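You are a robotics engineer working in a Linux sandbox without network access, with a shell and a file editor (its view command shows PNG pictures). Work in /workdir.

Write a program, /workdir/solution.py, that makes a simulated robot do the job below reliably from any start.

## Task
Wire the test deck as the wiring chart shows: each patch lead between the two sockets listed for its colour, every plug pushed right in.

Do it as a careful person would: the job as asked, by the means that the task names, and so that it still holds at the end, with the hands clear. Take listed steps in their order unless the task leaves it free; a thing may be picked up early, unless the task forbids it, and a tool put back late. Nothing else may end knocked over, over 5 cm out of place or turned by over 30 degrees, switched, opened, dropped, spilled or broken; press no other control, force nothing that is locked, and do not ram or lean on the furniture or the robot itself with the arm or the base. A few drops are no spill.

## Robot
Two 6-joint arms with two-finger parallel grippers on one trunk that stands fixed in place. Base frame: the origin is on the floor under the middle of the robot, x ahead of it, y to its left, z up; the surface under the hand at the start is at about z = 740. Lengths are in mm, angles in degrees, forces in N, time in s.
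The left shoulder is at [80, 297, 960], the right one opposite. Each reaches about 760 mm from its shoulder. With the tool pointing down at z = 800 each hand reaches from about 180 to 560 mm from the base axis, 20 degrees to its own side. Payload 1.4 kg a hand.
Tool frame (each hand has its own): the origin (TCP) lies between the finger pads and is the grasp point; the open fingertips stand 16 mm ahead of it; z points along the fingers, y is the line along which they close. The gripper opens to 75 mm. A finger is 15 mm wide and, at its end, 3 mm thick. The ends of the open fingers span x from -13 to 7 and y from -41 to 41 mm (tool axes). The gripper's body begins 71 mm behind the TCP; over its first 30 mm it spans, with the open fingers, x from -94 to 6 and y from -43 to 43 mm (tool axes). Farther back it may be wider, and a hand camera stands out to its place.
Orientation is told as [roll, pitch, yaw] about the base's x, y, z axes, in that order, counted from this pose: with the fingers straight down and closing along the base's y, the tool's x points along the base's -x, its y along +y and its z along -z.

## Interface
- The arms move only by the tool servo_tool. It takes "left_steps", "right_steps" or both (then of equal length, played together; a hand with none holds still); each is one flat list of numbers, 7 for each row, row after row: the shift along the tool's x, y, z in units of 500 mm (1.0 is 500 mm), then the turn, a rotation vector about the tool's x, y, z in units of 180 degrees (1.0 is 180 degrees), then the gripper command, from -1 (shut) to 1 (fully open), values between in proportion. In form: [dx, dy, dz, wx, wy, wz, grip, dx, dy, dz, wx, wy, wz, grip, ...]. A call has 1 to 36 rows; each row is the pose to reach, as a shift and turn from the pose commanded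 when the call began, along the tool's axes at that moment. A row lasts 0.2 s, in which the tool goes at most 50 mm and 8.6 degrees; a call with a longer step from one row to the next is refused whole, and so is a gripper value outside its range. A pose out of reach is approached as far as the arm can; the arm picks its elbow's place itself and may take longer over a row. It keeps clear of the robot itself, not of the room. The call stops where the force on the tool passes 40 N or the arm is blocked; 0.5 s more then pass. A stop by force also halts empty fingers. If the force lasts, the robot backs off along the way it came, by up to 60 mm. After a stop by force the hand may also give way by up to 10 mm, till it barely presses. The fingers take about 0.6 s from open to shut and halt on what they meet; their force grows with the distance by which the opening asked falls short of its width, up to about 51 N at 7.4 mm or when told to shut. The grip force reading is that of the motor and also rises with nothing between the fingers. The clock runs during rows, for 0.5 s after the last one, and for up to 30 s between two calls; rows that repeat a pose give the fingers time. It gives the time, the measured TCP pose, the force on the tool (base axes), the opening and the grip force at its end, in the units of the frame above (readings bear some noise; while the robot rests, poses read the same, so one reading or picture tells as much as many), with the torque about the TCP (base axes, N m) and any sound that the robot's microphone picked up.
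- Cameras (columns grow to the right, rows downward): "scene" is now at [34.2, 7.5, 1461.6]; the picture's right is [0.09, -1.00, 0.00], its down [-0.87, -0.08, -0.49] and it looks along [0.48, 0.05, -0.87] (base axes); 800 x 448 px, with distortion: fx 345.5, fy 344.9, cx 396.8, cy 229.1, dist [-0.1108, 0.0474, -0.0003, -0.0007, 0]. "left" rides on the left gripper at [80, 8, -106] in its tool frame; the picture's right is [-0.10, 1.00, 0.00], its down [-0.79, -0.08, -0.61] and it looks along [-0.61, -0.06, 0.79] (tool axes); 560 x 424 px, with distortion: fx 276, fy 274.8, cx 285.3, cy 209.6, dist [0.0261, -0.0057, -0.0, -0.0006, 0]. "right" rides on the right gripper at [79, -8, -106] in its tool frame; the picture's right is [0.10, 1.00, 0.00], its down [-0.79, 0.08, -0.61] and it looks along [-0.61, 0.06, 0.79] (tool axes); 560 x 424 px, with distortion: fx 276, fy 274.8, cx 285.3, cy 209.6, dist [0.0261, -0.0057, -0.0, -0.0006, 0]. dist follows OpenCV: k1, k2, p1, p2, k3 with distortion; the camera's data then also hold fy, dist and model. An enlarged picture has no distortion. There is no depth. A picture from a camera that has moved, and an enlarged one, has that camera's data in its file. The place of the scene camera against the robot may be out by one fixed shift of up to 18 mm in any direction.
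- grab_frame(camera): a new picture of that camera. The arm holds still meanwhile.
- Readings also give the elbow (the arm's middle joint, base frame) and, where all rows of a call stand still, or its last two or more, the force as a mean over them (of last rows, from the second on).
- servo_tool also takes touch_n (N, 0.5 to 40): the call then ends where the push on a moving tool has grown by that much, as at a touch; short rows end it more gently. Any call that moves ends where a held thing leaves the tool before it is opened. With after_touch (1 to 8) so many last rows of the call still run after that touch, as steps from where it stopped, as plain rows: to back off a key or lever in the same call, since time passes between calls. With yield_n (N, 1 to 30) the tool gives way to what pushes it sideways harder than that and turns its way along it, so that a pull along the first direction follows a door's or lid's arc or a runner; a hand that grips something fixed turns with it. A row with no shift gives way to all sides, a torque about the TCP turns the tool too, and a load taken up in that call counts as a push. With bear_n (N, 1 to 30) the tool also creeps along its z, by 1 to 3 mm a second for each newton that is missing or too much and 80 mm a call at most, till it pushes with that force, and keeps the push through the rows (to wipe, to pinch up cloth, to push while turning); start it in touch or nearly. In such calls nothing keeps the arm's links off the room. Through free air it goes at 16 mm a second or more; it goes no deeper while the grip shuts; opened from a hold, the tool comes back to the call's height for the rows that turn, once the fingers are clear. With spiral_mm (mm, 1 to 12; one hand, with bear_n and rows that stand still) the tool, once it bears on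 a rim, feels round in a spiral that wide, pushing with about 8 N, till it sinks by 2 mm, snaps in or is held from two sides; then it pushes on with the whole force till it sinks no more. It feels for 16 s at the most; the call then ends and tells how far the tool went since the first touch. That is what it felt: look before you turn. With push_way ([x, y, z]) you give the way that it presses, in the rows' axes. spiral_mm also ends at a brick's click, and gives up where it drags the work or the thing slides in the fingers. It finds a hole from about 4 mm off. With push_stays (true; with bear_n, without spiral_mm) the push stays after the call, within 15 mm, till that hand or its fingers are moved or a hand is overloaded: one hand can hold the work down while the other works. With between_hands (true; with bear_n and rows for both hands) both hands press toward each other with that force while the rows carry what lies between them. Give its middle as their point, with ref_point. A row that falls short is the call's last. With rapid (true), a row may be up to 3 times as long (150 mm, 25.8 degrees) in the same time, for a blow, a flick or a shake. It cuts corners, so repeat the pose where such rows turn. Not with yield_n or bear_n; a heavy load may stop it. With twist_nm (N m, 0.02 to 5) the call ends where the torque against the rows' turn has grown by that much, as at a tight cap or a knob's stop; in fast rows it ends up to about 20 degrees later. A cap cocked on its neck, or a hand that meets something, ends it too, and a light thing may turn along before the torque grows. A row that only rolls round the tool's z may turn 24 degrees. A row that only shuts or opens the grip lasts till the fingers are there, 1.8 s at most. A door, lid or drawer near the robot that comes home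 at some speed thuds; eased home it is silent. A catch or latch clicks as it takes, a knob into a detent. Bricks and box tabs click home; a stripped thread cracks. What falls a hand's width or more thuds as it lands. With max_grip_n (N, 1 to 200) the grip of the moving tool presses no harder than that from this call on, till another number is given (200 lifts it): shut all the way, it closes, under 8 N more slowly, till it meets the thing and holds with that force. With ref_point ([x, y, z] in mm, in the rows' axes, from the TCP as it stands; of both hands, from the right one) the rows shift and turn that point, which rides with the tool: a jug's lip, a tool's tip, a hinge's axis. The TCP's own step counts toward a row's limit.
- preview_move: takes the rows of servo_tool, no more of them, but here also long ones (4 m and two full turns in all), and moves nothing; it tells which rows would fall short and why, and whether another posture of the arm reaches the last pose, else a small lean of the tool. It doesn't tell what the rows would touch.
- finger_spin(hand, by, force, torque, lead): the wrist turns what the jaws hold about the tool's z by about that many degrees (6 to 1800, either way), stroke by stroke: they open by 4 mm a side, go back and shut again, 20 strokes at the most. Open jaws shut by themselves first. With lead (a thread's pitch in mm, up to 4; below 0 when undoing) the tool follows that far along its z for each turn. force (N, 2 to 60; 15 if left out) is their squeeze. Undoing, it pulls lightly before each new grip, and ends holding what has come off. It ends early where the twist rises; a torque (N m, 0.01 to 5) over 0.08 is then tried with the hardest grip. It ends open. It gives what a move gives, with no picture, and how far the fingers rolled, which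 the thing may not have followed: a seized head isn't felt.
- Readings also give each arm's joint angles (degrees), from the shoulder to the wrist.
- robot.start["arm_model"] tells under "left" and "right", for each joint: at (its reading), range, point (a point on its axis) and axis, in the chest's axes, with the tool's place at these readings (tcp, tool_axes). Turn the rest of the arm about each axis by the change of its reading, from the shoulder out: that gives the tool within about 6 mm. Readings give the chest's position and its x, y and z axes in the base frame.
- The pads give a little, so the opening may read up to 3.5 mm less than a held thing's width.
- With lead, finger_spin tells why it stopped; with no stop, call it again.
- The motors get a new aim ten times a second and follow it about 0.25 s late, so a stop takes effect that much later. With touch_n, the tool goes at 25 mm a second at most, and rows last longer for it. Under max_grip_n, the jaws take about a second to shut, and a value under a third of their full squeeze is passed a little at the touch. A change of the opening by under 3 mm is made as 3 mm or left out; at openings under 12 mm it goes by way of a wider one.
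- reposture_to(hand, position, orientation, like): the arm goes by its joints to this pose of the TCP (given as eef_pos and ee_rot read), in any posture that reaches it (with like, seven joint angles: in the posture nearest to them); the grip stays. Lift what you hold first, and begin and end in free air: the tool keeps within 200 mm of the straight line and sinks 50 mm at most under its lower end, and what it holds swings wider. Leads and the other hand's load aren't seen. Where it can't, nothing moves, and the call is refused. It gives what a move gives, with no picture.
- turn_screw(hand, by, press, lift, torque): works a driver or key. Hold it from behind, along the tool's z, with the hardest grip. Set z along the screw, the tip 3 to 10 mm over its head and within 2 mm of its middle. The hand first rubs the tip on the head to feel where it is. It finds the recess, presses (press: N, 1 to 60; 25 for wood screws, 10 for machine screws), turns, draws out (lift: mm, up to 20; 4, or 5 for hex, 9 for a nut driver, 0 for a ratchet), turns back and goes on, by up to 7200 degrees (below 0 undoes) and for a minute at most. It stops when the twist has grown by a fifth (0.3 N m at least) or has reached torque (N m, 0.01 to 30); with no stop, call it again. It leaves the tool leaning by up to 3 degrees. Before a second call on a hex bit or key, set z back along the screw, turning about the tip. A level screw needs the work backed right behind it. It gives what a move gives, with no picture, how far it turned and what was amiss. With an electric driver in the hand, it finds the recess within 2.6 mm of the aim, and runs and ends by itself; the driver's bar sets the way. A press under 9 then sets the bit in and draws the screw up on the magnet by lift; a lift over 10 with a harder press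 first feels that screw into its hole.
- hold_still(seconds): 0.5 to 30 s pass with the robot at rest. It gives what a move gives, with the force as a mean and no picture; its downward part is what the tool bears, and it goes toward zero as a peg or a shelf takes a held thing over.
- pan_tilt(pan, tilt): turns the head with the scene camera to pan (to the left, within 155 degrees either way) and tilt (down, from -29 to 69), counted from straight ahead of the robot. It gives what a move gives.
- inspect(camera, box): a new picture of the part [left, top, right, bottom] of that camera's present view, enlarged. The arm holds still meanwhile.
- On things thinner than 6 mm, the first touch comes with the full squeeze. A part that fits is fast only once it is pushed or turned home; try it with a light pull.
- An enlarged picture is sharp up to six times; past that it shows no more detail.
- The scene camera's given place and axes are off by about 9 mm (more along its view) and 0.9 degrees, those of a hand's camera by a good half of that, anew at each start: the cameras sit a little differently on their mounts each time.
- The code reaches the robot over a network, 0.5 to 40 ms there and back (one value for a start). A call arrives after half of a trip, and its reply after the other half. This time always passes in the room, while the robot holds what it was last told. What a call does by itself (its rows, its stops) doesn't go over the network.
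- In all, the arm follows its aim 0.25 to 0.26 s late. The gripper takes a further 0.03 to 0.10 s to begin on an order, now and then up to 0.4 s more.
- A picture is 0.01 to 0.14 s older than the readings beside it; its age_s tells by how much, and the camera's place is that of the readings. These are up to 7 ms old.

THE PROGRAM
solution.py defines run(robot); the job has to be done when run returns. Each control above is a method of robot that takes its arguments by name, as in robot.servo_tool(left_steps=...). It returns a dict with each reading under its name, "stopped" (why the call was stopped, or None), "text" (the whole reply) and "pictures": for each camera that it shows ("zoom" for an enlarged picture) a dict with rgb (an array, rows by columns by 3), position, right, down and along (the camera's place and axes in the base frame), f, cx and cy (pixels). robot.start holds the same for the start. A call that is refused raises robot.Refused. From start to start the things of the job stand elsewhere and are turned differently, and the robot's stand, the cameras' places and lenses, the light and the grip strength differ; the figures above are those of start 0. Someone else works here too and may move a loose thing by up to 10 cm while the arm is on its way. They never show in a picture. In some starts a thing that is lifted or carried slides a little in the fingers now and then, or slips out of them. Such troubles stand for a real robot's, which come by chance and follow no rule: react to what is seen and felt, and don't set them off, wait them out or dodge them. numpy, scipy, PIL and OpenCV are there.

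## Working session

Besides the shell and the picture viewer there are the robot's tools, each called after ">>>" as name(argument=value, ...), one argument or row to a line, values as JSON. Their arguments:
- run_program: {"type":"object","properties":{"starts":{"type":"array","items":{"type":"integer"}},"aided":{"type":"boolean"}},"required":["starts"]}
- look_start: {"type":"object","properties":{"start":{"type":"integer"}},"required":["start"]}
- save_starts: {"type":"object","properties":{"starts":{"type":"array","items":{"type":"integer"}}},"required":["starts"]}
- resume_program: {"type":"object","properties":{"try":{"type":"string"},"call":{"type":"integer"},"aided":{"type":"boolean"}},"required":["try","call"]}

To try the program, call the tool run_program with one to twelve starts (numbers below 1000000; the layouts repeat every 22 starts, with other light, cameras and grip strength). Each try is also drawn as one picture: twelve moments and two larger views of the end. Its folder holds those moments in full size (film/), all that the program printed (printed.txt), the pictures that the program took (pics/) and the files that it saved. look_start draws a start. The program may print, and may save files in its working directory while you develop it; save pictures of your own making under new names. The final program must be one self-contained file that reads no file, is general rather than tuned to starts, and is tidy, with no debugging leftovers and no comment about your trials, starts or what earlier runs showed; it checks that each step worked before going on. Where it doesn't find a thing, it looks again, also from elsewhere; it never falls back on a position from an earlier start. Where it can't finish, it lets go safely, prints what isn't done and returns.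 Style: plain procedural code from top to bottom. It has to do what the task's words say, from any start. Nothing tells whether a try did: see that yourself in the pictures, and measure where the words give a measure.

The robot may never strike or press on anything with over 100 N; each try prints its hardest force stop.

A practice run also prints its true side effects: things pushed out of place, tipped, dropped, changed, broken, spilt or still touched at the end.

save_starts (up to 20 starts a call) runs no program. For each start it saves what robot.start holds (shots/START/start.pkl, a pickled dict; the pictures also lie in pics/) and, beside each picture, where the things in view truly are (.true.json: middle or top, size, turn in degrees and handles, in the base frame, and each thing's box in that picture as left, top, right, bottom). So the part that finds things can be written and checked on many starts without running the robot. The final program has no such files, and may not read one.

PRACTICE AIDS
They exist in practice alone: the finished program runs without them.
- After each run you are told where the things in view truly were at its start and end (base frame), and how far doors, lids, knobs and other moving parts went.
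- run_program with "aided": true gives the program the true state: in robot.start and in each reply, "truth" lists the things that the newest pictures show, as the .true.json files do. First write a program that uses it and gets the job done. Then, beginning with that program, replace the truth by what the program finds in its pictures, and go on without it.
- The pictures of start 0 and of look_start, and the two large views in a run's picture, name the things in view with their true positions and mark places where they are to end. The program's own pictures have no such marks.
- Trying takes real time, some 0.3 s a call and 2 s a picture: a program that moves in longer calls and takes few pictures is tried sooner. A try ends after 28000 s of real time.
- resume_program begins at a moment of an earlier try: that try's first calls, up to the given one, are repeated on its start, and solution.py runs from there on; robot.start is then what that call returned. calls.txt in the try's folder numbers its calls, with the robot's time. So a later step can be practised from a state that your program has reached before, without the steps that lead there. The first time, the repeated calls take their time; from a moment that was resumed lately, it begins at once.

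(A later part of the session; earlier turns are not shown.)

```bash
cd /workdir && ls dev && wc -l dev/p_*.py solution.py && cat dev/mk.sh && cat dev/p_base.py
```

```text
aim.py
geo.py
ins.py
kin.py
left_full.png
left_raw.png
left_tips.png
lg.sh
lib0.py
m0.png
m1.png
m2.png
m22.png
m24.png
m3.png
mk.sh
mont.py
montage.py
o.png
p_arm.py
p_arm_022.bak
p_base.py
p_chart.py
p_dbg.py
p_deck.py
p_held.py
p_plugs.py
p_pnp.py
p_run.py
p_setup.py
p_work.py
p_work_020.bak
p_work_021.bak
p_work_022.bak
pnp.pkl
pv.py
right_tips.png
scene.png
sm.py
t1.py
t10.py
t11.py
t12.py
t13.py
t14.py
t15.py
t16.py
t17.py
t18.py
t2.py
t20.py
t21.py
t22.py
t23.py
t24.py
t25.py
t3.py
t4.py
t5.py
t6.py
t7.py
t8.py
t9.py
v.png
x1.py
x2.py
x3.py
x4.py
x5.py
x6.py
x7.py
x8.py
x9.py
   198 dev/p_arm.py
   138 dev/p_base.py
    93 dev/p_chart.py
    68 dev/p_dbg.py
    76 dev/p_deck.py
    89 dev/p_held.py
    87 dev/p_plugs.py
    54 dev/p_pnp.py
    28 dev/p_run.py
   122 dev/p_setup.py
   513 dev/p_work.py
  1412 solution.py
  2878 total
#!/bin/bash
cd /workdir; f=""; for n in base deck chart plugs arm setup held work "$@"; do if [ -f dev/p_$n.py ]; then f="$f dev/p_$n.py"; else f="$f dev/$n.py"; fi; done
cat $f > solution.py; python3 -c "import ast;ast.parse(open('solution.py').read())"; wc -l solution.py
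"""Wires the test deck with the patch leads as the wiring chart shows.

The plugs lie flat and have to go in upright. So each lead is laid out in front of the deck, a plug is gripped
across its body, the other hand's fingers turn it in that grip till it points down, and it is pushed home.
Lengths are in mm and angles in degrees. A pose is a position and a matrix whose columns are the tool's axes.
"""
from contextlib import suppress
from copy import copy
from functools import lru_cache
from itertools import product
from types import SimpleNamespace

import cv2
import numpy as np
from scipy.ndimage import map_coordinates
from scipy.optimize import least_squares, linear_sum_assignment
from scipy.spatial.transform import Rotation

SIDE = {"left": 1, "right": -1}
OTHER = {"left": "right", "right": "left"}
UP = np.array([0.0, 0.0, 1.0])
FINGERS_DOWN = np.diag([-1.0, 1.0, -1.0])
JOINT_LOW = np.array([-145, -85, 25, -85, 5, -115])
JOINT_HIGH = np.array([170, 115, 172, 85, 175, 115])

# The deck's frame has its origin on the top between the two rows of sockets, x to the rear and y to the left.
TABLE_Z, DECK_Z, TABLE_FRONT = 740.0, 772.0, 185.0
DECK_FRONT, DECK_REAR, DECK_HALF = -87.0, 124.0, 180.0
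SOCKETS = np.array([[50.0 if n < 8 else -50.0, (3.5 - n % 8) * 44, 0] for n in range(16)])

# A plug's measures from the middle of its body.
BODY_RADIUS, BODY_END, PIN_RADIUS, PIN_END = 6.0, 13.0, 2.0, 29.0
PIN_LENGTH = PIN_END - BODY_END

S = SimpleNamespace()


# ---------------------------------------------------------------- geometry

def turn(axis, degrees):
    c, s = np.cos(np.radians(degrees)), np.sin(np.radians(degrees))
    rows = {"x": [[1, 0, 0], [0, c, -s], [0, s, c]], "y": [[c, 0, s], [0, 1, 0], [-s, 0, c]], "z": [[c, -s, 0], [s, c, 0], [0, 0, 1]]}
    return np.array(rows[axis])


def spin(vector):
    return cv2.Rodrigues(np.radians(vector))[0]


def spin_between(start, end):
    """The rotation vector, in the start's axes, that leads from one set of axes to another."""
    return Rotation.from_matrix(start.T @ end).as_rotvec(degrees=True)


def facing(heading, lean=0.0, roll=0.0):
    """Tool axes with the fingers down, then tipped ahead by lean; the camera looks toward heading."""
    return turn("z", heading) @ turn("y", -lean) @ turn("x", roll) @ FINGERS_DOWN


def bearing(vector):
    return np.degrees(np.arctan2(vector[1], vector[0]))


def length(vector):
    return np.linalg.norm(vector, axis=-1)


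def ramp(value, low, high):
    return np.clip((value - low) / (high - low), 0, 1)


def on_deck(points):
    return S.deck_origin + np.asarray(points) @ S.deck_axes.T


def in_deck(points):
    return (points - S.deck_origin) @ S.deck_axes


# ---------------------------------------------------------------- pictures

def as_view(picture):
    axes = np.column_stack([picture["right"], picture["down"], picture["along"]])
    return {"rgb": picture["rgb"], "at": np.array(picture["position"], float), "axes": axes,
            "f": picture["f"], "centre": np.array([picture["cx"], picture["cy"]])}


def project(view, points):
    d = (points - view["at"]) @ view["axes"]
    return view["centre"] + view["f"] * d[..., :2] / np.maximum(d[..., 2:], 1.0)


def onto_level(view, pixels, z):
    xy = (pixels - view["centre"]) / view["f"]
    rays = np.concatenate([xy, np.ones_like(xy[..., :1])], -1) @ view["axes"].T
    return view["at"] + rays * (z - view["at"][2]) / rays[..., 2:]


def level_grid(x_range, y_range, z, step=1.0):
    """Points of a level plane, laid out as the robot sees them: x falls with the rows and y with the columns."""
    x, y = np.meshgrid(np.arange(x_range[1], x_range[0], -step), np.arange(y_range[1], y_range[0], -step), indexing="ij")
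    return np.dstack([x, y, np.full_like(x, z)])


def sample(views, grid):
    """The colours that the views show at the grid's points, and which of the points they show."""
    picture = np.zeros(grid.shape[:2] + (3,), np.float32)
    best = np.zeros(grid.shape[:2], np.float32)
    for view in views:
        u, v = np.moveaxis(project(view, grid).astype(np.float32), -1, 0)
        height, width = view["rgb"].shape[:2]
        inside = np.minimum(np.minimum(u, width - 1 - u), np.minimum(v, height - 1 - v))
        better = inside > best
        picture[better] = cv2.remap(view["rgb"], u, v, cv2.INTER_LINEAR)[better]
        best[better] = inside[better]
    return picture, best > 0


def grey(picture):
    return np.log(picture.astype(np.float32).mean(2) + 12)


def peaks(score, count, apart):
    score, found = score.astype(np.float32), []
    for _ in range(count):
        _, value, _, (col, row) = cv2.minMaxLoc(score)
        found.append((row, col, value))
        cv2.circle(score, (col, row), apart, -1e6, -1)
    return found


def summit(score):
    """The place of a score's peak, to a fraction of a pixel, and its height; 0 if it lies on the border."""
    row, col, value = peaks(score, 1, 1)[0]
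    if not (0 < row < score.shape[0] - 1 and 0 < col < score.shape[1] - 1):
        return np.zeros(2), 0
    lines = score[row - 1:row + 2, col], score[row, col - 1:col + 2]
    return np.array([row, col]) + [(a - c) / (2 * (a - 2 * b + c) - 1e-9) for a, b, c in lines], value
```

```bash
cd /workdir && cat dev/p_work.py
```

```text
# ---------------------------------------------------------------- picking up and laying out

STRIP = DECK_FRONT - 50
PICK_OPENING = 24
GRIP_POINT = np.array([1.5, 0, 10])


def ready_pose(hand):
    return np.array([330, 390 * SIDE[hand], 980]), facing(0)


def clearance(position, axes):
    """How far the gripper keeps from the deck, with what stands on it, and from the chart."""
    points = position + np.vstack([GRIPPER, CAMERA]) @ axes.T
    x, y, z = in_deck(points).T
    box = np.max([DECK_FRONT - x, x - DECK_REAR, abs(y) - DECK_HALF, z], 0)
    fittings = np.max([-58 - x, x - 115, abs(y) - 170, z - 38], 0)
    return min(box.min(), fittings.min(), -behind_chart(points).max())


def grasp_pose(plan):
    axes = facing(plan.plug.way + (0 if plan.backward else 180), plan.lean, plan.roll)
    return plan.plug.at - axes @ (GRIP_POINT + [max(plan.lean - 12, 0) / 8, 0, abs(plan.lean) / 12 + abs(plan.roll) / 10]), axes


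def is_direct(plan):
    """Whether the grasp lets the hand go on to plug in: it serves the socket and is upright, with the pin toward its camera."""
    return plan.hand in plan.takers and plan.lean <= 12 and not plan.backward


def grasp_cost(plan):
    position, axes = grasp_pose(plan)
    spare = min(room(plan.hand, position, axes), room(plan.hand, position - 70 * axes[:, 2], axes))
    clear = clearance(position, axes)
    if min(spare, clear) < 2:
        return np.inf
    failed = sum(2 + (plan.hand == old.hand and plan.lean == old.lean) for old in S.failed if length(plan.plug.at - old.plug.at) < 15)
    return (1.5 * max(9 - spare, 0) + 3 * max(10 - clear, 0) + 40 * (not is_direct(plan)) + 10 * plan.backward + 60 * plan.plug.crowd
            + 0.02 * plan.lean ** 2 + 0.4 * abs(plan.roll) + 0.2 * max(-SIDE[plan.hand] * plan.plug.at[1] - 20, 0) + 12 * failed)


def plan_pick(plugs, takers, limit, finder=find_plugs):
    """The best way to take one of the plugs, or None."""
    plans = [SimpleNamespace(plug=plug, hand=hand, lean=lean, roll=roll, backward=backward, takers=takers, finder=finder)
             for plug, hand, lean, roll, backward in product(plugs, SIDE, range(-24, 37, 12), (-15, 0, 15), (False, True))]
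    best = min(plans, key=grasp_cost, default=None)
    return best if best and grasp_cost(best) < limit else None


def above(hand, point, heading=None):
    """A pose at the point, or as near to it as the hand gets, with the fingers as upright as they can be."""
    point = np.array(point, float)
    for _ in range(40):
        out = outward(hand, point)
        for lean in range(0, 51, 10):
            axes = turn("z", out) @ turn("y", -lean) @ facing(0 if heading is None else np.clip((heading - out + 180) % 360 - 180, -100, 100))
            if room(hand, point, axes) > 6:
                return point, axes
        point += 10 * np.sign(330 - length(point[:2] - [60, 300 * SIDE[hand]])) * turn("z", out)[:, 0]
    raise Setback(f"the {hand} hand can't get near {point.round()}")


def check_hold(hand, least=9):
    if not least < S.now[hand + "_opening"] < 12.5:
        raise Setback("its plug isn't between the fingers")


def pick(plan, colour):
    """Takes the planned plug or piece of cord, looking at it twice on the way down."""
    hand, (position, axes) = plan.hand, grasp_pose(plan)
    S.opening[hand] = 40
    path = [above(hand, [*(position - 70 * axes[:, 2])[:2], 940], bearing(-axes[:, 0])), (position - 70 * axes[:, 2], axes)]
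    move({hand: path, OTHER[hand]: [ready_pose(OTHER[hand])]})
    for within, step, height in ((90, 1.0, 32), (55, 0.5, 14)):
        old = plan.plug
        seen = plan.finder(map_table([look(hand)], hand, colour, old.at[:2, None] + [-within, within], step), 0.35)
        seen = [new for new in seen if length(new.at - old.at) < within / 3 and abs(np.cos(np.radians(new.way - old.way))) > 0.8]
        if not seen:
            raise Setback("it wasn't where it had been seen")
        plan.plug = seen[0]
        plan.backward ^= np.cos(np.radians(plan.plug.way - old.way)) < 0
        position, axes = grasp_pose(plan)
        S.opening[hand] = PICK_OPENING if height < 20 else 40
        move({hand: [(position - height * axes[:, 2], axes)]}, 20)
    settle(hand, position - 14 * axes[:, 2], axes, 4)
    shake(hand, [(position - height * axes[:, 2], axes) for height in (12, 9, 6, 4, 2, 0, -1, -1)], [2] * 7 + [0])
    log("   down", axes.T @ (pose(hand)[0] - position))  #DBG
    set_grip(hand, 0, max_grip_n=200)
    log("   grip", S.now[hand + "_opening"], S.now[hand + "_gripper_force"])  #DBG
    check_hold(hand, 9 if is_direct(plan) else 1)
    move({hand: [(position + 40 * UP, axes)]}, 20)


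def rise(hand, z):
    position, axes = pose(hand)
    if position[2] < z - 20:
        move({hand: [(position + 20 * UP, axes), above(hand, [*position[:2], z], bearing(-axes[:, 0]))]}, 25)


def lay_out(hand, across, side, overhang):
    """Lifts the held plug till the other one hangs free, sets that one down and drags it along the deck's front.

    It comes to lie this far across, with its pin toward that side; overhang is how far ahead of the hand it hangs.
    """
    rise(hand, 900)
    start = pose(hand)[0]
    x, y, _ = in_deck(start)
    path = [above(hand, [*start[:2], 1090], 0)]
    if abs(y) > DECK_HALF and x > DECK_FRONT:
        path.append(above(hand, on_deck([STRIP - overhang, np.sign(y) * max(abs(y), DECK_HALF + 100), 1090 - DECK_Z]), 0))
    setting = [above(hand, on_deck([STRIP - overhang, across + side * out, z - DECK_Z]), 0) for out, z in ((70, 1090), (60, 1040), (0, 990), (-195, 930))]
    move({hand: path + setting[:1] * 8}, 25)
    move({hand: setting[1:]}, 20)
    check_hold(hand, 1)


def put_down(hand, across, heading, z):
    """Opens the hand at this height in front of the deck, and lifts it clear."""
    position, axes = above(hand, on_deck([STRIP, across, z - DECK_Z]), heading)
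    move({hand: [above(hand, [*position[:2], 880], heading), (position, axes)]}, 20)
    set_grip(hand, PICK_OPENING)
    rise(hand, 950)


# ---------------------------------------------------------------- turning the plug upright

USUAL_HOLD = np.array([0, 0, 5.5, 12, 0])


def meeting_pose(holder, across):
    """A nearly level pose in front of the deck, at which the other hand gets all around the held plug."""
    side = SIDE[holder]
    out = np.clip(side * across, -60, 180)
    return np.array([340, out * side, 930]), facing((8 + out / 10) * side, out / 20 - 12, -62 * side)


def helper_axes(holder, axes, slant, roll, skew):
    """The other hand's axes: it comes from the side of a held plug of this slant, and skew turns it toward the pin's tip."""
    side = SIDE[holder]
    return axes @ turn("y", slant) @ turn("z", roll * side) @ np.array([[0, side, 0], [0, 0, side], [1, 0, 0]]) @ turn("y", -skew)


def show_plug(holder):
    """Takes the other hand's camera to the held plug's side and gives what it sees."""
    position, axes = pose(holder)
    own = helper_axes(holder, axes, -30, 20, -20)
    move({OTHER[holder]: [(position + axes @ PIVOT - own @ [10, 0, 80], own)]})
    return see_from_side(holder)


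def turn_by_pin(holder, plug, shift):
    """The other hand takes the pin and turns the plug in the holder's loosened grip, till it points nearly along the fingers."""
    helper, (position, axes), (front, way) = OTHER[holder], pose(holder), plug_axes(plug)
    slant = min(plug[3], 98)
    own = helper_axes(holder, axes, slant, 0, 42)
    other = position + axes @ (front + 4 * way - shift) - own @ [-10, 0, 10]
    move({helper: [(other - 50 * own[:, 2], own)]})
    try:
        move({helper: [(other, own)]}, 15)
        settle(helper, other, own, 2.5)
        set_grip(helper, 0, max_grip_n=200)
        log("   pin", S.now[helper + "_opening"], own.T @ (pose(helper)[0] - other))  #DBG
        held_snap(holder, "pin")  #DBG
        if S.now[helper + "_opening"] < 1.2:
            return
        off = turn("y", plug[3]) @ (plug - USUAL_HOLD)[:3]
        if abs(off[0]) > 5 or abs(off[2]) > 4:
            set_grip(holder, 20)
            move({holder: [(position + axes @ off, axes)]}, 10)
            settle(holder, position + axes @ off, axes, 2)
            set_grip(holder, 0, max_grip_n=200)
            log("   regrip", off, S.now[holder + "_opening"])  #DBG
            off = np.zeros(3)
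        set_grip(holder, 0, max_grip_n=6)
        (position, axes), (other, own) = pose(holder), pose(helper)
        centre = position + axes @ (PIVOT + [0, 0, off[2]] - shift)
        turns = [spin(angle * axes[:, 1]) for angle in np.linspace(0, USUAL_HOLD[3] - 3 - slant, 10)[1:]]
        move({helper: [(centre + by @ (other - centre), by @ own) for by in turns]}, 15)
        log("   turned", S.now[helper + "_opening"], S.now[holder + "_opening"], S.now[holder + "_gripper_force"], S.now[helper + "_contact_force"], spin_between(pose(helper)[1], turns[-1] @ own))  #DBG
        held_snap(holder, "turned")  #DBG
    finally:
        set_grip(holder, 0, max_grip_n=200)
        set_grip(helper, PICK_OPENING)
        other, own = pose(helper)
        move({helper: [(other - 50 * own[:, 2], own)]}, 25)


def turn_upright(holder, across):
    """Turns the held plug so that its pin points nearly along the fingers; gives how it is then held."""
    helper = OTHER[holder]
    rise(holder, 890)
    move({holder: [meeting_pose(holder, across)]}, 25)
    check_hold(holder)
    S.opening[helper] = PICK_OPENING
    try:
        for attempt in range(4):
            plug, shift = show_plug(holder)
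            if (abs(plug - USUAL_HOLD) < [5, 1, 5.5, 14, 1]).all():
                return plug
            if attempt == 3:
                raise Setback("its plug couldn't be turned upright")
            turn_by_pin(holder, plug, shift)
            check_hold(holder)
    finally:
        move({helper: [ready_pose(helper)]})


# ---------------------------------------------------------------- plugging in

def pin_tip(plug):
    front, way = plug_axes(plug)
    return front + PIN_LENGTH * way


def socket_pose(plug, heading, top, gap):
    """The tool's pose that has the held plug upright with its pin's tip this far over the socket's top."""
    axes = facing(heading, plug[3])
    axes = spin(np.degrees(np.cross(axes @ plug_axes(plug)[1], -UP))) @ axes
    return top + gap * UP - axes @ pin_tip(plug), axes


def socket_heading(hand, plug, socket, wish=None):
    """The hand's heading at a socket, as near to the wish as is comfortable, and how far its joints then stay from their limits."""
    top, options = on_deck(SOCKETS[socket]), []
    wish = outward(hand, top) / 2 if wish is None else wish
    for heading in range(-100, 101, 10):
        spare = min(room(hand, *socket_pose(plug, heading, top, gap)) for gap in (-PIN_LENGTH, 60))
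        options.append((min(spare, 18) - 0.08 * abs(heading - wish), heading, spare))
    return max(options)[1:]


def socket_seen(hand, socket):
    """Where the socket's top lies by the hand's camera, in the terms of the arm's own readings."""
    guess = look(hand)
    seen = register(guess, S.deck_print, MARKS, (12, 5, 3), (8, 3))
    if seen is None:
        raise Setback("the hand's camera couldn't make out the deck")
    top = guess["at"] + guess["axes"] @ seen["axes"].T @ (on_deck(SOCKETS[socket]) - seen["at"])
    log("   socket", seen["matched"], top - on_deck(SOCKETS[socket]), spin_between(guess["axes"], seen["axes"]))  #DBG
    dump("deck_%04d_%s" % (S.robot.n, S.colour), {**seen, "rgb": cv2.imencode(".jpg", seen["rgb"], [1, 97])[1], "socket": socket, "deck": (S.deck_origin, S.deck_axes)})  #DBG
    return top


def tip_offset(hand, plug, top):
    position, axes = pose(hand)
    return position + axes @ pin_tip(plug) - top


def find_hole(hand, plug, heading, top, sunk):
    """Lowers the pin onto the socket and, unless it sinks this deep, rubs it about in a spiral till it drops in.

    The soft arm gives way outward as far as upward, so the aim goes inward as it presses down.
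    """
    inward = -turn("z", outward(hand, top))[:, 0]
    settle(hand, *socket_pose(plug, heading, top, 4), 1.5)
    log("   aim", tip_offset(hand, plug, top) @ turn("z", heading), heading, outward(hand, top))  #DBG
    gaps = [*np.linspace(4, -7, 13), -7]
    shake(hand, [socket_pose(plug, heading, top + (0.5 + 0.7 * max(0.7 - gap, 0)) * inward, gap) for gap in gaps], [2.3] * 13 + [0])
    rim = tip_offset(hand, plug, top)[2]
    log("   in", tip_offset(hand, plug, top) @ turn("z", heading), S.now[hand + "_contact_force"])  #DBG
    for inner, outer in ((0.5, 3.5), (2.5, 5.5)):
        if tip_offset(hand, plug, top)[2] < max(sunk, rim - 2):
            return
        spiral = [radius * turn("z", 37 * n)[:, 0] for n, radius in enumerate(np.linspace(inner, outer, 33))] + [0, 0]
        shake(hand, [socket_pose(plug, heading, top + 5.5 * inward + shift, rim - 6) for shift in spiral], [2.5] * 34 + [0])
        log("   feel", tip_offset(hand, plug, top) @ turn("z", heading), S.now[hand + "_contact_force"])  #DBG


def push_home(hand, plug, top):
    """Pushes the pin in, with small twists and giving way to the side so that it doesn't bind; tells whether it snapped home."""
    way, given = plug_axes(plug)[1], np.zeros(3)

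    def bear(force, shift, twist):
        shares = np.minimum(np.arange(1, 12) / 5, 1)
        play({hand: [(share * shift, share * twist * way) for share in shares]}, bear_n=force, push_way=way.tolist())
        log("   push", force, tip_offset(hand, plug, top), S.now[hand + "_contact_force"], S.now.get("heard"))  #DBG
        return "snap" in S.now.get("heard", "")

    snapped = bear(14, given, 0)
    for force, twist in ((23, 0), (30, 0), (30, 10), (30, -20), (30, 10)):
        offset, felt = tip_offset(hand, plug, top), pose(hand)[1].T @ S.now[hand + "_contact_force"]
        if snapped or offset[2] > -6 or length(offset[:2]) > 8:
            break
        aside = felt - way * (felt @ way)
        snapped, given = bear(force, aside, twist), given + aside
    held_snap(hand, "in")  #DBG
    bear(2, -given, 0)
    return snapped


def sweep(hand, plug, heading, top):
    """Circles the socket with the pin to push aside any cord that lies across it."""
    circle = [top + min(angle / 25, 14) * turn("z", angle)[:, 0] for angle in range(0, 751, 30)]
    move({hand: [socket_pose(plug, heading, point, 1.5) for point in circle] + [socket_pose(plug, heading, top, 5)]}, 10)


def leaving(hand, position, axes):
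    """The open hand's way from a seated plug, clear of its cord."""
    return [(position + 25 * UP, axes), (position + 70 * UP + 30 * axes[:, 0], axes),
            above(hand, position + 170 * UP + 50 * axes[:, 0], bearing(-axes[:, 0]))]


def insert(hand, plug, socket, wish, height):
    """Puts the held plug into the socket, coming in at this height."""
    heading, top = socket_heading(hand, plug, socket, wish)[0], on_deck(SOCKETS[socket])
    move({hand: [socket_pose(plug, heading, top, height)]}, 25)
    for attempt in range(4):
        move({hand: [socket_pose(plug, heading, top, 22)]}, 20)
        check_hold(hand)
        top, plug = socket_seen(hand, socket), see_from_behind(hand, plug)
        move({hand: [socket_pose(plug, heading, top, 7)]}, 15)
        if attempt > 1:
            sweep(hand, plug, heading, top)
        find_hole(hand, plug, heading, top, -3.3 if attempt else -1.5)
        if push_home(hand, plug, top):
            break
        pull_out(hand, plug, top)
    else:
        move({hand: [socket_pose(plug, heading, top, 60)]}, 15)
        raise Setback(f"its plug didn't go home in socket {socket + 1}")
    S.seated.add(socket)
    set_grip(hand, PICK_OPENING)
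    log("   open", tip_offset(hand, plug, top), S.now[hand + "_contact_force"])  #DBG
    move({hand: leaving(hand, *pose(hand))}, 30)


def pull_out(hand, plug, top):
    """Draws the held plug's pin out of its socket with the least force that does it."""
    way = [-float(x) for x in plug_axes(plug)[1]]
    for force in (8, 14, 20, 25, 30, 30):
        if tip_offset(hand, plug, top)[2] > -7:
            return
        stay(hand, 7, bear_n=force, push_way=way)
        log("   pull", force, tip_offset(hand, plug, top), S.now[hand + "_contact_force"], S.now.get("heard"))  #DBG
    stay(hand, 12, bear_n=2, push_way=way)
    set_grip(hand, PICK_OPENING)
    raise Setback("its plug is stuck")


def unplug(hand, socket):
    """Takes a seated plug out again."""
    heading = socket_heading(hand, USUAL_HOLD, socket)[0]
    S.opening[hand] = PICK_OPENING + 6
    move({hand: leaving(hand, *socket_pose(USUAL_HOLD, heading, on_deck(SOCKETS[socket]), -PIN_LENGTH - 10))[:0:-1]}, 30)
    top = socket_seen(hand, socket)
    position, axes = socket_pose(USUAL_HOLD, heading, top, -PIN_LENGTH)
    move({hand: [(position + 12 * UP + 25 * axes[:, 0], axes), (position + 2 * UP, axes)]}, 15)
    settle(hand, position, axes, 2)
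    set_grip(hand, 0, max_grip_n=200)
    log("   regrip", tip_offset(hand, USUAL_HOLD, top), S.now[hand + "_opening"])  #DBG
    try:
        check_hold(hand)
        pull_out(hand, USUAL_HOLD, top)
    except Setback:
        set_grip(hand, PICK_OPENING)
        raise
    S.seated.discard(socket)


# ---------------------------------------------------------------- the job

TABLE_RANGE = (170, 760), (-560, 660)


def table_maps(colour):
    """Maps of the table, each from a further search: the front by the scene camera, all of it, and its sides by the hands' cameras."""
    move({hand: [ready_pose(hand)] for hand in SIDE})
    front = on_deck([[x, y, TABLE_Z - DECK_Z] for x in (-250, 20) for y in (-400, 400)])
    overview("f_%04d_%s" % (S.robot.n, colour))  #DBG
    yield map_table(scene_views(front, 3, 1), "scene", colour, np.percentile(front[:, :2], (0, 100), 0).T)
    move({hand: [rest_pose(hand)] for hand in SIDE})
    yield map_table(table_views(), "scene", colour, TABLE_RANGE)
    for hand, side in SIDE.items():
        views = []
        for x, y in ((230, 60), (250, 380), (450, 380)):
            move({hand: [above(hand, [x, y * side, 950], 0)]})
            views.append(look(hand))
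        move({hand: [ready_pose(hand)]})
        yield map_table(views, hand, colour, TABLE_RANGE)


def hands_for(socket):
    """The hands that reach a socket well, the nearer one first."""
    across = on_deck(SOCKETS[socket])[1]
    near = "left" if across > 0 else "right"
    return [near] + [OTHER[near]] * bool(abs(across) < 70 and socket_heading(OTHER[near], USUAL_HOLD, socket)[1] > 9)


def resting_place(socket, taker):
    """How far across the deck the loose plug of a lead should lie while its other plug is in this socket."""
    row, across, _ = SOCKETS[socket]
    return across + SIDE[taker] * (100 if row > 0 else 175)


def take_loose_lead(colour, takers):
    """Picks up a lead that isn't plugged in anywhere, by a plug or else by its cord; gives the plan that it followed."""
    tables = []
    for table in table_maps(colour):
        tables.append(table)
        plugs = find_plugs(table)[:2]
        plan = plan_pick(plugs, takers, 110 if len(plugs) + len(tables) > 2 else 40)
        if plan:
            break
    else:
        plan = plan_pick([cord for table in tables[1:] for cord in find_cords(table)], [], 200, find_cords)
    if plan is None:
        raise Setback("no part of it was found where a hand can take it")
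    return take(plan, colour)


def take(plan, colour):
    """Picks as planned, and keeps the plan in mind if that fails."""
    log(colour, "t=%d" % S.now["time_s"], "#%d" % S.robot.n, plan.hand, plan.lean, plan.roll, plan.backward, is_direct(plan), plan.finder.__name__, "cost", grasp_cost(plan), in_deck(plan.plug.at)[:2], plan.plug.way)  #DBG
    S.failed.append(copy(plan))
    pick(plan, colour)
    S.failed.pop()
    return plan


def plug_first(hand, colour, socket, tries):
    """Lays the held lead out so that its other plug can be taken later, and plugs the held one in."""
    takers = hands_for(sum(S.wiring[colour]) - socket)
    taker = hand if hand in takers else takers[0]
    lay_out(hand, resting_place(socket, taker) + SIDE[taker] * (0, 0, 30, -25, 55)[tries % 5], SIDE[taker], 40)
    insert(hand, turn_upright(hand, on_deck(SOCKETS[socket])[1]), socket, 20 * SIDE[taker], 60)


def begin_lead(colour, tries):
    """Plugs one end of a loose lead in, front row first, or else lays the lead out for a hand that can do so."""
    sockets = S.wiring[colour]
    takers = [hand for hand in hands_for(sockets[0]) if hand in hands_for(sockets[1])] or list(SIDE)
    plan = take_loose_lead(colour, takers)
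    hand = plan.hand
    if is_direct(plan):
        plug_first(hand, colour, min(sockets, key=lambda n: (SOCKETS[n][0], -SIDE[hand] * SOCKETS[n][1])), tries)
    else:
        side = SIDE[hand if hand in takers else OTHER[hand]]
        across = side * (180 if hand in takers else 50) - S.deck_origin[1]
        lay_out(hand, across, side, 0 if plan.finder is find_cords else -40 if plan.backward else 40)
        put_down(hand, across - 300 * side, (-90 if plan.backward else 90) * side, 768)


def end_lead(colour, tries):
    """Plugs the loose end of a lead in. Where that can't be taken, the other end comes out again to lay the lead out anew."""
    first, second = sorted(S.wiring[colour], key=lambda n: n not in S.seated)
    anchor, takers = on_deck(SOCKETS[first]), hands_for(second)
    plan = plan_pick([plug for plug in find_plugs(next(table_maps(colour)))[:2] if length(plug.at - anchor) < 300], takers, 75)
    if plan is None:
        log(colour, "t=%d" % S.now["time_s"], "#%d" % S.robot.n, "UNPLUG")  #DBG
        hands = hands_for(first)
        hand = min(hands, key=lambda hand: (hand not in takers, -SIDE[hand] * SOCKETS[first][1]))
        unplug(hand, first)
        plug_first(hand, colour, first, tries)
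    elif is_direct(take(plan, colour)):
        same_row = SOCKETS[first][0] == SOCKETS[second][0]
        wish = bearing(SOCKETS[first] - SOCKETS[second]) if same_row else None
        insert(plan.hand, turn_upright(plan.hand, anchor[1]), second, wish, 110)
    else:
        taker = plan.hand if plan.hand in takers else takers[0]
        rise(plan.hand, 860)
        put_down(plan.hand, resting_place(first, taker), (90 if plan.backward else -90) * SIDE[taker], 768)


def let_go(colour):
    """After a setback: lays down what a hand still holds, and takes both hands up and aside."""
    socket = min(S.wiring[colour], key=lambda n: (n not in S.seated, SOCKETS[n][0]))
    for hand in sorted(SIDE, key=S.opening.get, reverse=True):
        with suppress(Setback):
            if S.opening[hand] == 0 and S.now[hand + "_opening"] > 1:
                rise(hand, 900)
                across = resting_place(socket, hand) if socket in S.seated else SOCKETS[socket][1] - 110 * SIDE[hand]
                put_down(hand, across, (-90 if socket in S.seated else 90) * SIDE[hand], 790)
        with suppress(Setback):
            set_grip(hand, PICK_OPENING)
            rise(hand, 970)
        with suppress(Setback):
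            move({hand: [ready_pose(hand)]})


def wire(colour):
    for tries in range(8):
        seated = len(S.seated & set(S.wiring[colour]))
        if seated == 2:
            return
        S.colour = colour  #DBG
        save_state("st_%s_%d" % (colour, S.robot.n))  #DBG
        try:
            (end_lead if seated else begin_lead)(colour, tries)
        except Setback as setback:
            log("SETBACK", colour, "#%d" % S.robot.n, setback)  #DBG
            let_go(colour)


def lead_order():
    """The leads within the rear row first, those within the front row last, and the others from the middle outward."""
    def rank(colour):
        sockets = SOCKETS[list(S.wiring[colour])]
        return -sockets[:, 0].sum(), abs(sockets[sockets[:, 0].argmin(), 1])

    return sorted(S.wiring, key=rank)


def empty_sockets():
    """The sockets that look as they did before any plug was in."""
    move({hand: [ready_pose(hand)] for hand in SIDE})
    picture = grey(sample([deck_view()], on_deck(PRINT_GRID))[0])
    likeness = []
    for row, col in np.round((PRINT_GRID[0, 0, :2] - SOCKETS[:, :2]) / PRINT_STEP).astype(int):
        likeness.append(cv2.matchTemplate(picture[row - 24:row + 24, col - 24:col + 24], S.deck_print[row - 20:row + 20, col - 20:col + 20], cv2.TM_CCOEFF_NORMED).max())
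    log("   likeness", " ".join("%d%s" % (100 * x, "*" * (n in S.seated)) for n, x in enumerate(likeness)))  #DBG
    return set(np.flatnonzero(np.array(likeness) > 0.9))
```

```bash
cd /workdir && cat dev/p_arm.py dev/p_run.py dev/p_dbg.py dev/sm.py
```

```text
# ---------------------------------------------------------------- the arms

# An arm's errors: 6 joint offsets, 6 sags under the hand's weight, and its camera's shift and turn on the mount.
USUAL_ERRORS = np.array([0] * 6 + [0, 0.2, 0.2, 0.9, 0.35, 0] + [0] * 6)
ERROR_SPREAD = np.array([1.5] * 6 + [0.01, 0.3, 0.3, 0.3, 0.3, 0.1] + [6] * 3 + [0.6] * 3)
# Friction makes each joint trail its command by about this angle, in the way that it last turned.
TRAIL = np.array([0.28, 0.7, 0.55, 0.4, 0.42, 0.37])
# Shaking the joints to and fro in this pattern frees them from their friction and hardly moves the fingertips.
SHAKE = TRAIL * [1, 1, -1, 1, 1, 1]
# Points of the gripper's outside; below its shoulders the robot keeps them ahead of BODY_FRONT.
GRIPPER = np.array([[x, side * y, z] for side in (-1, 1) for x, y, z in [
    (7, 16, 16), (-6, 16, 16), (7, 20, 0), (-20, 20, 0), (7, 26, -20), (-36, 26, -20), (-60, 34, -50),
    (7, 45, -71), (-45, 45, -71), (-94, 45, -71), (-94, 45, -101), (-90, 45, -170)]])
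CAMERA = np.array([100, 0, -100])
BODY_FRONT = 164


class Setback(Exception):
    """A step didn't work; the message tells what."""


def chain(hand, joints):
    """The tool's pose at these joint angles, and the lever of the hand's weight about each joint."""
    side = SIDE[hand]
    links = [([60, 300 * side, 960], "z", -side, 0), ([20, 0, 0], "y", 1, 0), ([0, 0, 264], "y", 1, 90),
             ([245, 0, 60], "y", 1, 90), ([0, 0, -74], "x", side, 90), ([0, 0, 0], "z", side, 0)]
    point, axes, points, hinges = np.zeros(3), np.eye(3), [], []
    for (link, axis, sense, zero), angle in zip(links, joints):
        point = point + axes @ link
        points.append(point)
        hinges.append(sense * axes[:, "xyz".index(axis)])
        axes = axes @ turn(axis, sense * (angle - zero))
    arms, hinges = point + axes @ [-4, 0, -56] - points, np.array(hinges)
    return point + axes @ [-44, 0, -166.3], axes @ FINGERS_DOWN, (arms[:, 0] * hinges[:, 1] - arms[:, 1] * hinges[:, 0]) / 200


def joints_for(hand, position, axes):
    """The joint angles for a pose, or None if it is out of reach."""
    side, forearm = SIDE[hand], np.hypot(245, 60)
    wrist = position + axes @ [-44, 0, -166.3] - [60, 300 * side, 960]
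    m = turn("z", -bearing(wrist)) @ axes @ FINGERS_DOWN
    pitch = np.arctan2(m[0, 2], m[2, 2])
    out, up = length(wrist[:2]) - 20 + 74 * np.sin(pitch), wrist[2] + 74 * np.cos(pitch)
    span = np.hypot(out, up)
    if not 20 < span < 264 + forearm:
        return None
    shoulder = np.pi / 2 - np.arctan2(up, out) - np.arccos((264 ** 2 + span ** 2 - forearm ** 2) / (2 * 264 * span))
    elbow = np.pi - np.arccos((264 ** 2 + forearm ** 2 - span ** 2) / (2 * 264 * forearm)) + np.arctan2(60, 245)
    return np.degrees([-side * np.radians(bearing(wrist)), shoulder, elbow, pitch + np.pi - shoulder - elbow,
                       np.pi / 2 - side * np.arcsin(np.clip(m[1, 2], -1, 1)), side * np.arctan2(m[1, 0], m[1, 1])])


def true_pose(hand, joints, errors, base):
    position, axes, _ = chain(hand, joints + errors[:6] + errors[6:12] * chain(hand, joints)[2])
    return turn("z", base[3]) @ (position - [400, 0, 0]) + [400, 0, 0] + base[:3], turn("z", base[3]) @ axes


def read_joints(hand, position, axes):
    """What the joints read when the tool truly has this pose, or None if it is out of reach."""
    back, errors = turn("z", -S.base[3]), S.errors[hand]
    joints = joints_for(hand, back @ (position - [400, 0, 0] - S.base[:3]) + [400, 0, 0], back @ axes)
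    return None if joints is None else joints - errors[:6] - errors[6:12] * chain(hand, joints)[2]


def room(hand, position, axes):
    """How far the nearest joint stays from its limit in this pose, or the gripper from the robot's body."""
    joints = read_joints(hand, position, axes)
    if joints is None:
        return -90
    position, axes, _ = chain(hand, joints)
    x, y, z = np.vstack([position + GRIPPER @ axes.T, position + axes @ CAMERA + [60, 0, 0]]).T
    return min((joints - JOINT_LOW).min(), (JOINT_HIGH - joints).min(), np.max([x - BODY_FRONT, abs(y) - 500, z - 910], 0).min())


def joints_at(hand, goal):
    joints = read_joints(hand, *goal)
    if joints is None:
        raise Setback(f"the {hand} hand can't reach {goal[0].round()}")
    return joints


def joints_now(hand):
    axes = Rotation.from_euler("xyz", S.now[hand + "_ee_rot"], degrees=True).as_matrix() @ FINGERS_DOWN
    return joints_for(hand, np.array(S.now[hand + "_eef_pos"]), axes)


def pose(hand):
    return true_pose(hand, joints_now(hand), S.errors[hand], S.base)


def outward(hand, point):
    return bearing(point - [60, 300 * SIDE[hand], 0])


def play(rows, **options):
    """Sends rows of (shift, turn) for each hand, with the grip that it has been given."""
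    steps = {hand + "_steps": [float(x) for shift, angle in own for x in (*shift / 500, *angle / 180, S.opening[hand] / 37.5 - 1)]
             for hand, own in rows.items()}
    try:
        S.now = S.robot.servo_tool(**steps, **options)
    except S.robot.Refused as refusal:
        raise Setback(f"a move was refused: {refusal}") from refusal
    trace(rows, options)  #DBG
    if S.now["stopped"] or "bear_n" in options:
        S.lag.update(dict.fromkeys(rows, np.zeros(6)))


def stay(hand, count, **options):
    play({hand: [(np.zeros(3), np.zeros(3))] * count}, **options)


def set_grip(hand, opening, **options):
    S.opening[hand] = opening
    stay(hand, 3, **options)


def track_for(hand, waypoints, pace):
    """Poses to command, at most pace mm apart, that lead the trailing joints through the waypoints; and the last joint angles."""
    def near(a, b, step):
        return length(a[0] - b[0]) < step and np.trace(a[1].T @ b[1]) > 1 + 2 * np.cos(np.radians(8.3))

    joints = joints_now(hand)
    track = [chain(hand, joints + S.lag[hand])[:2]]
    for goal in waypoints:
        target = joints_at(hand, goal)
        S.lag[hand] = np.clip(S.lag[hand] + 8 * (target - joints), -TRAIL, TRAIL)
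        for count in range(2, 400):
            leg = [chain(hand, between + S.lag[hand])[:2] for between in np.linspace(joints, target, count)]
            if all(near(a, b, pace) for a, b in zip(leg, leg[1:])):
                break
        track, joints = track + (leg[1:] if near(track[-1], leg[1], 49) else leg), target
    return track, joints


def move(paths, pace=45, again=True):
    """Leads each of the hands through its list of poses."""
    tracks = {hand: track_for(hand, waypoints, pace) for hand, waypoints in paths.items()}
    count = max(len(track) for track, _ in tracks.values()) + 1
    for first in range(0, count - 1, 36):
        rows = {}
        for hand, (track, _) in tracks.items():
            (origin, start), *rest = (track + track[-1:] * count)[first:min(first + 37, count)]
            rows[hand] = [(start.T @ (position - origin), spin_between(start, axes)) for position, axes in rest]
        play(rows)
        if S.now["stopped"]:
            raise Setback("a move was stopped")
    for hand, (_, target) in tracks.items():
        if length(pose(hand)[0] - paths[hand][-1][0]) > 25:
            if not again:
                raise Setback(f"the {hand} hand was held up")
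            move({hand: paths[hand][-1:]}, 20, again=False)
            continue
        S.lag[hand] = np.clip(S.lag[hand] + np.clip(target - joints_now(hand), -0.6, 0.6), -TRAIL, TRAIL)
        tracelog("      miss", pose(hand)[0] - paths[hand][-1][0])  #DBG


def shake(hand, poses, sizes):
    """Leads the hand through poses that lie close together, shaking its joints by these multiples of their trail."""
    origin, start, _ = chain(hand, joints_now(hand) + S.lag[hand])
    targets = [joints_at(hand, goal) for goal in poses]
    track = [chain(hand, target + (-1) ** n * size * SHAKE) for n, (target, size) in enumerate(zip(targets, sizes))]
    play({hand: [(start.T @ (position - origin), spin_between(start, axes)) for position, axes, _ in track]})
    if S.now["stopped"]:
        raise Setback("a move was stopped")
    S.lag[hand] = targets[-1] - joints_now(hand)


def settle(hand, position, axes, within):
    """Shakes the soft arm into the pose, which it has nearly reached."""
    for _ in range(3):
        shake(hand, [(position, axes)] * 10, [0, *np.linspace(2.5, 0.8, 8), 0])
        S.lag[hand], miss = np.zeros(6), length(pose(hand)[0] - position)
        tracelog("      settle", pose(hand)[0] - position)  #DBG
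        if miss < within:
            return
    if miss > 5:
        raise Setback(f"something is in the {hand} hand's way")


def placed(view, position, axes, mount):
    """The view, which is given in the tool's frame, for a tool at this pose and a camera this far off its mount."""
    return {**view, "at": position + axes @ (view["at"] + mount[:3]), "axes": axes @ spin(mount[3:]) @ view["axes"]}


def tool_view(hand, box):
    """A new picture of the hand's camera, with the camera's nominal pose in the tool's frame."""
    reply = S.robot.inspect(camera=hand, box=box)
    S.truth = reply.get("truth")  #DBG
    view = as_view(reply["pictures"]["zoom"])
    position, axes, _ = chain(hand, joints_now(hand))
    S.mount[hand] = {"at": axes.T @ (view["at"] - position), "axes": axes.T @ view["axes"]}
    return {**view, **S.mount[hand]}


def look(hand, box=(0, 0, 560, 424)):
    return placed(tool_view(hand, list(box)), *pose(hand), S.errors[hand][12:])


def run(robot):
    S.robot, S.now, S.white, S.mount, S.seated, S.failed = robot, robot.start, {}, {}, set(), []
    S.robot, S.t0 = Counted(robot), time.time()  #DBG
    S.errors, S.base = dict.fromkeys(SIDE, USUAL_ERRORS), np.zeros(4)
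    S.opening, S.lag = dict.fromkeys(SIDE, 75), dict.fromkeys(SIDE, np.zeros(6))
    for tilt in (58, 52, 64):
        with suppress(Setback):
            move({hand: [rest_pose(hand)] for hand in SIDE})
            if survey(tilt) and calibrate():
                break
    else:
        print("Nothing is wired: the deck or its chart couldn't be made out.")
        return
    log("calls", S.robot.n, time.time() - S.t0, "deck", S.deck_origin, bearing(S.deck_axes[:, 0]))  #DBG
    for _ in range(3):
        if _: break  #DBG
        for colour in lead_order():
            if not S.seated >= set(S.wiring[colour]):
                wire(colour)
                with suppress(Setback):
                    S.seated -= empty_sockets()
                overview("o_%04d_%s" % (S.robot.n, colour))  #DBG
    log("END", "calls", S.robot.n, time.time() - S.t0, "missing", sorted(n + 1 for n in set(range(16)) - S.seated))  #DBG
    for colour, sockets in S.wiring.items():
        for socket in set(sockets) - S.seated:
            print(f"Not done: the {colour} lead isn't in socket {socket + 1}.")


import pickle, time, sys
np.set_printoptions(precision=1, suppress=True, linewidth=250)
LOG = []
def log(*a):
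    line = " ".join("%.2f" % x if isinstance(x, (float, np.floating)) else str(x) for x in a).replace("np.float64", "").replace("np.int64", "").replace("array", "")
    with open("log.txt", "a") as f: f.write(line + "\n")
def tracelog(*a):
    with open("trace.txt", "a") as f: f.write(" ".join(str(x) for x in a) + "\n")
def trace(rows, options):
    r = S.now
    with open("rows.pkl", "ab") as f: pickle.dump((S.robot.n, rows, options, {k: v for k, v in r.items() if k not in ("pictures", "truth")}), f)
    with open("trace.txt", "a") as f:
        for h in rows:
            p, R = pose(h)
            f.write("#%d t%.1f r%.0f %s n%d %s p%s e%s F%s op%.1f gf%.0f %s %s %s\n" % (S.robot.n, r["time_s"], time.time() - S.t0, h[0], len(rows[h]), sys._getframe(3).f_code.co_name, p, Rotation.from_matrix(R @ FINGERS_DOWN).as_euler("xyz", degrees=True),
                    np.array(r[h + "_contact_force"]), r[h + "_opening"], r[h + "_gripper_force"], {k: v for k, v in options.items() if k != "push_way"} or "", (r["stopped"] or "")[:110], (r.get("heard") or "") + "".join(" SHORT " + l[-90:] for l in r["text"].split("\n") if "out of reach" in l)))
class Counted:
    def __init__(s, robot, n=0): s.robot, s.n, s.start, s.Refused = robot, n, robot.start, robot.Refused
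    def __getattr__(s, name):
        def call(**kw):
            s.n += 1
            return getattr(s.robot, name)(**kw)
        return call
def dump(name, thing):
    pickle.dump(thing, open("%s.pkl" % name, "wb"))
def save_state(name):
    dump(name, {**{k: v for k, v in vars(S).items() if k not in ("robot", "now")}, "n": S.robot.n})
def load_state(robot, path):
    d = pickle.load(open(path, "rb")); vars(S).update(d); S.robot = Counted(robot, d["n"]); S.now = robot.start; S.t0 = time.time()
def true_plugs(colour):
    """truth in my world frame: (body middle, pin direction)"""
    out = []
    for t in getattr(S, "truth", None) or []:
        if t["name"] == colour + " banana plug":
            a, b = np.radians(t.get("yaw", 0) - 90), np.radians(t.get("tilt", 0))
            d = np.array([np.cos(a) * np.sin(b), np.sin(a) * np.sin(b), -np.cos(b)])
            Rb = turn("z", S.base[3])
            out.append((Rb @ (np.array(t["centre"]) - 4 * d - [400, 0, 0]) + [400, 0, 0] + S.base[:3], Rb @ d))
    return out
def held_truth(hand, colour):
    p, R = pose(hand)
    return [(R.T @ (c - p), np.degrees(np.arccos((R.T @ d)[2]))) for c, d in true_plugs(colour) if length(c - p) < 40]
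def held_log(hand, views, angle, held, sides=()):
    log("   held prior", angle, "->", held.angle, "centre", held.tip - 29 * held.way, "x", S.fit[0], "score", S.fit[1], "truth", held_truth(hand, S.colour))
    name = "held_%03d_%s" % (S.robot.n, S.colour)
    dump(name, dict(views=[placed(v, np.zeros(3), np.eye(3), S.errors[hand][12:]) for v in views], prior=angle, truth=held_truth(hand, S.colour), sides=sides, hand=hand))
    for n, v in enumerate(sides): cv2.imwrite(name.replace("held", "side%d" % n) + ".jpg", v["rgb"][:, :, ::-1])
    im = views[1]["rgb"][:, :, ::-1].copy()
    for p in S.fit[2]: cv2.circle(im, tuple(int(round(v)) for v in p), 1, (0, 255, 0), -1)
    cv2.imwrite(name + ".jpg", im)
def held_snap(hand, tag):
    v = tool_view(hand, [200, 92, 380, 227])
    name = "%s_%03d_%s" % (tag, S.robot.n, S.colour)
    dump(name, placed(v, np.zeros(3), np.eye(3), S.errors[hand][12:]))
    cv2.imwrite(name + ".jpg", v["rgb"][:, :, ::-1])
def overview(name):
    v = scene_views(on_deck([[x, y, 0] for x in (-240, 150) for y in (-380, 380)]), 1, 1)[0]
    cv2.imwrite(name + ".jpg", v["rgb"][:, :, ::-1])
def fit_log(tag, view, count, *a):
    log("   " + tag, "#%d" % S.robot.n, *a)
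    name = "%s_%04d_%s" % (tag, S.robot.n, S.colour)
    if SAVE: dump(name, {**view, "rgb": cv2.imencode(".jpg", view["rgb"], [1, 97])[1]})
    im = view["rgb"][:, :, ::-1].copy()
    for p in np.vstack(S.dots[-count:]): cv2.circle(im, tuple(int(round(v)) for v in p), 2, (0, 255, 0), -1)
    cv2.imwrite(name + ".jpg", im)
SAVE = False
import sys,re,glob
num=lambda l:[float(x) for x in re.findall(r'-?\d+\.?\d*',l)]
# one line per step
args=[a for a in sys.argv[1:] if not a.startswith('-')]; only='-b' in sys.argv
for d in sorted(sum([glob.glob(f'runs/{a}*') for a in args],[])):
    out=[];cur='';head='';n_ok=0
    for l in open(f'{d}/log.txt'):
        if l.startswith('calls'): head=' '.join(l.split()[4:]).replace('772. ]','')
        elif re.match(r'[a-z]+ \d+ t=',l):
            if cur: out.append(cur)
            w=l.split(); n=num(l.split('cost')[-1])
            cur=f'{w[0][:3]}{w[1]} {w[3]} '+('UNPLUG' if 'UNPLUG' in l else f'{w[4][0]}{w[5]}{"b" if w[6]=="True" else ""}{"" if w[7]=="True" else "X"} ({n[1]:.0f},{n[2]:.0f},w{n[3]:.0f})')
        elif l.startswith('   side'): n=num(l); cur+=f' |{n[1]:.0f},{n[2]:.0f},{n[3]:.0f}'+(f'q{n[4]*100:.0f}' if n[4]<.38 else '')
        elif l.startswith('   pin'): cur+=' p%.1f'%num(l)[0]
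        elif l.startswith('   regrip'): cur+=' RG'
        elif l.startswith('   aim'): cur+=' >'
        elif l.startswith('   feel'): cur+='f'
        elif l.startswith('   push') and not l.startswith('   push 2 '): cur+='!' if 'snap' in l else '.'
        elif l.startswith('SETBACK'): cur+=' SB'+' '.join(l.split()[2:])[:48]
        elif l.startswith('END'): head+=' '+' '.join(l.split()[2:])
    out.append(cur)
    keep=[c for c in out if not only or 'SB' in c or 'UNPLUG' in c or c.count('>')>1 or c.count('|')>2 or 'RG' in c]
    print('==',d[5:],head,f'steps {len(out)}'); print('\n'.join(keep))
```

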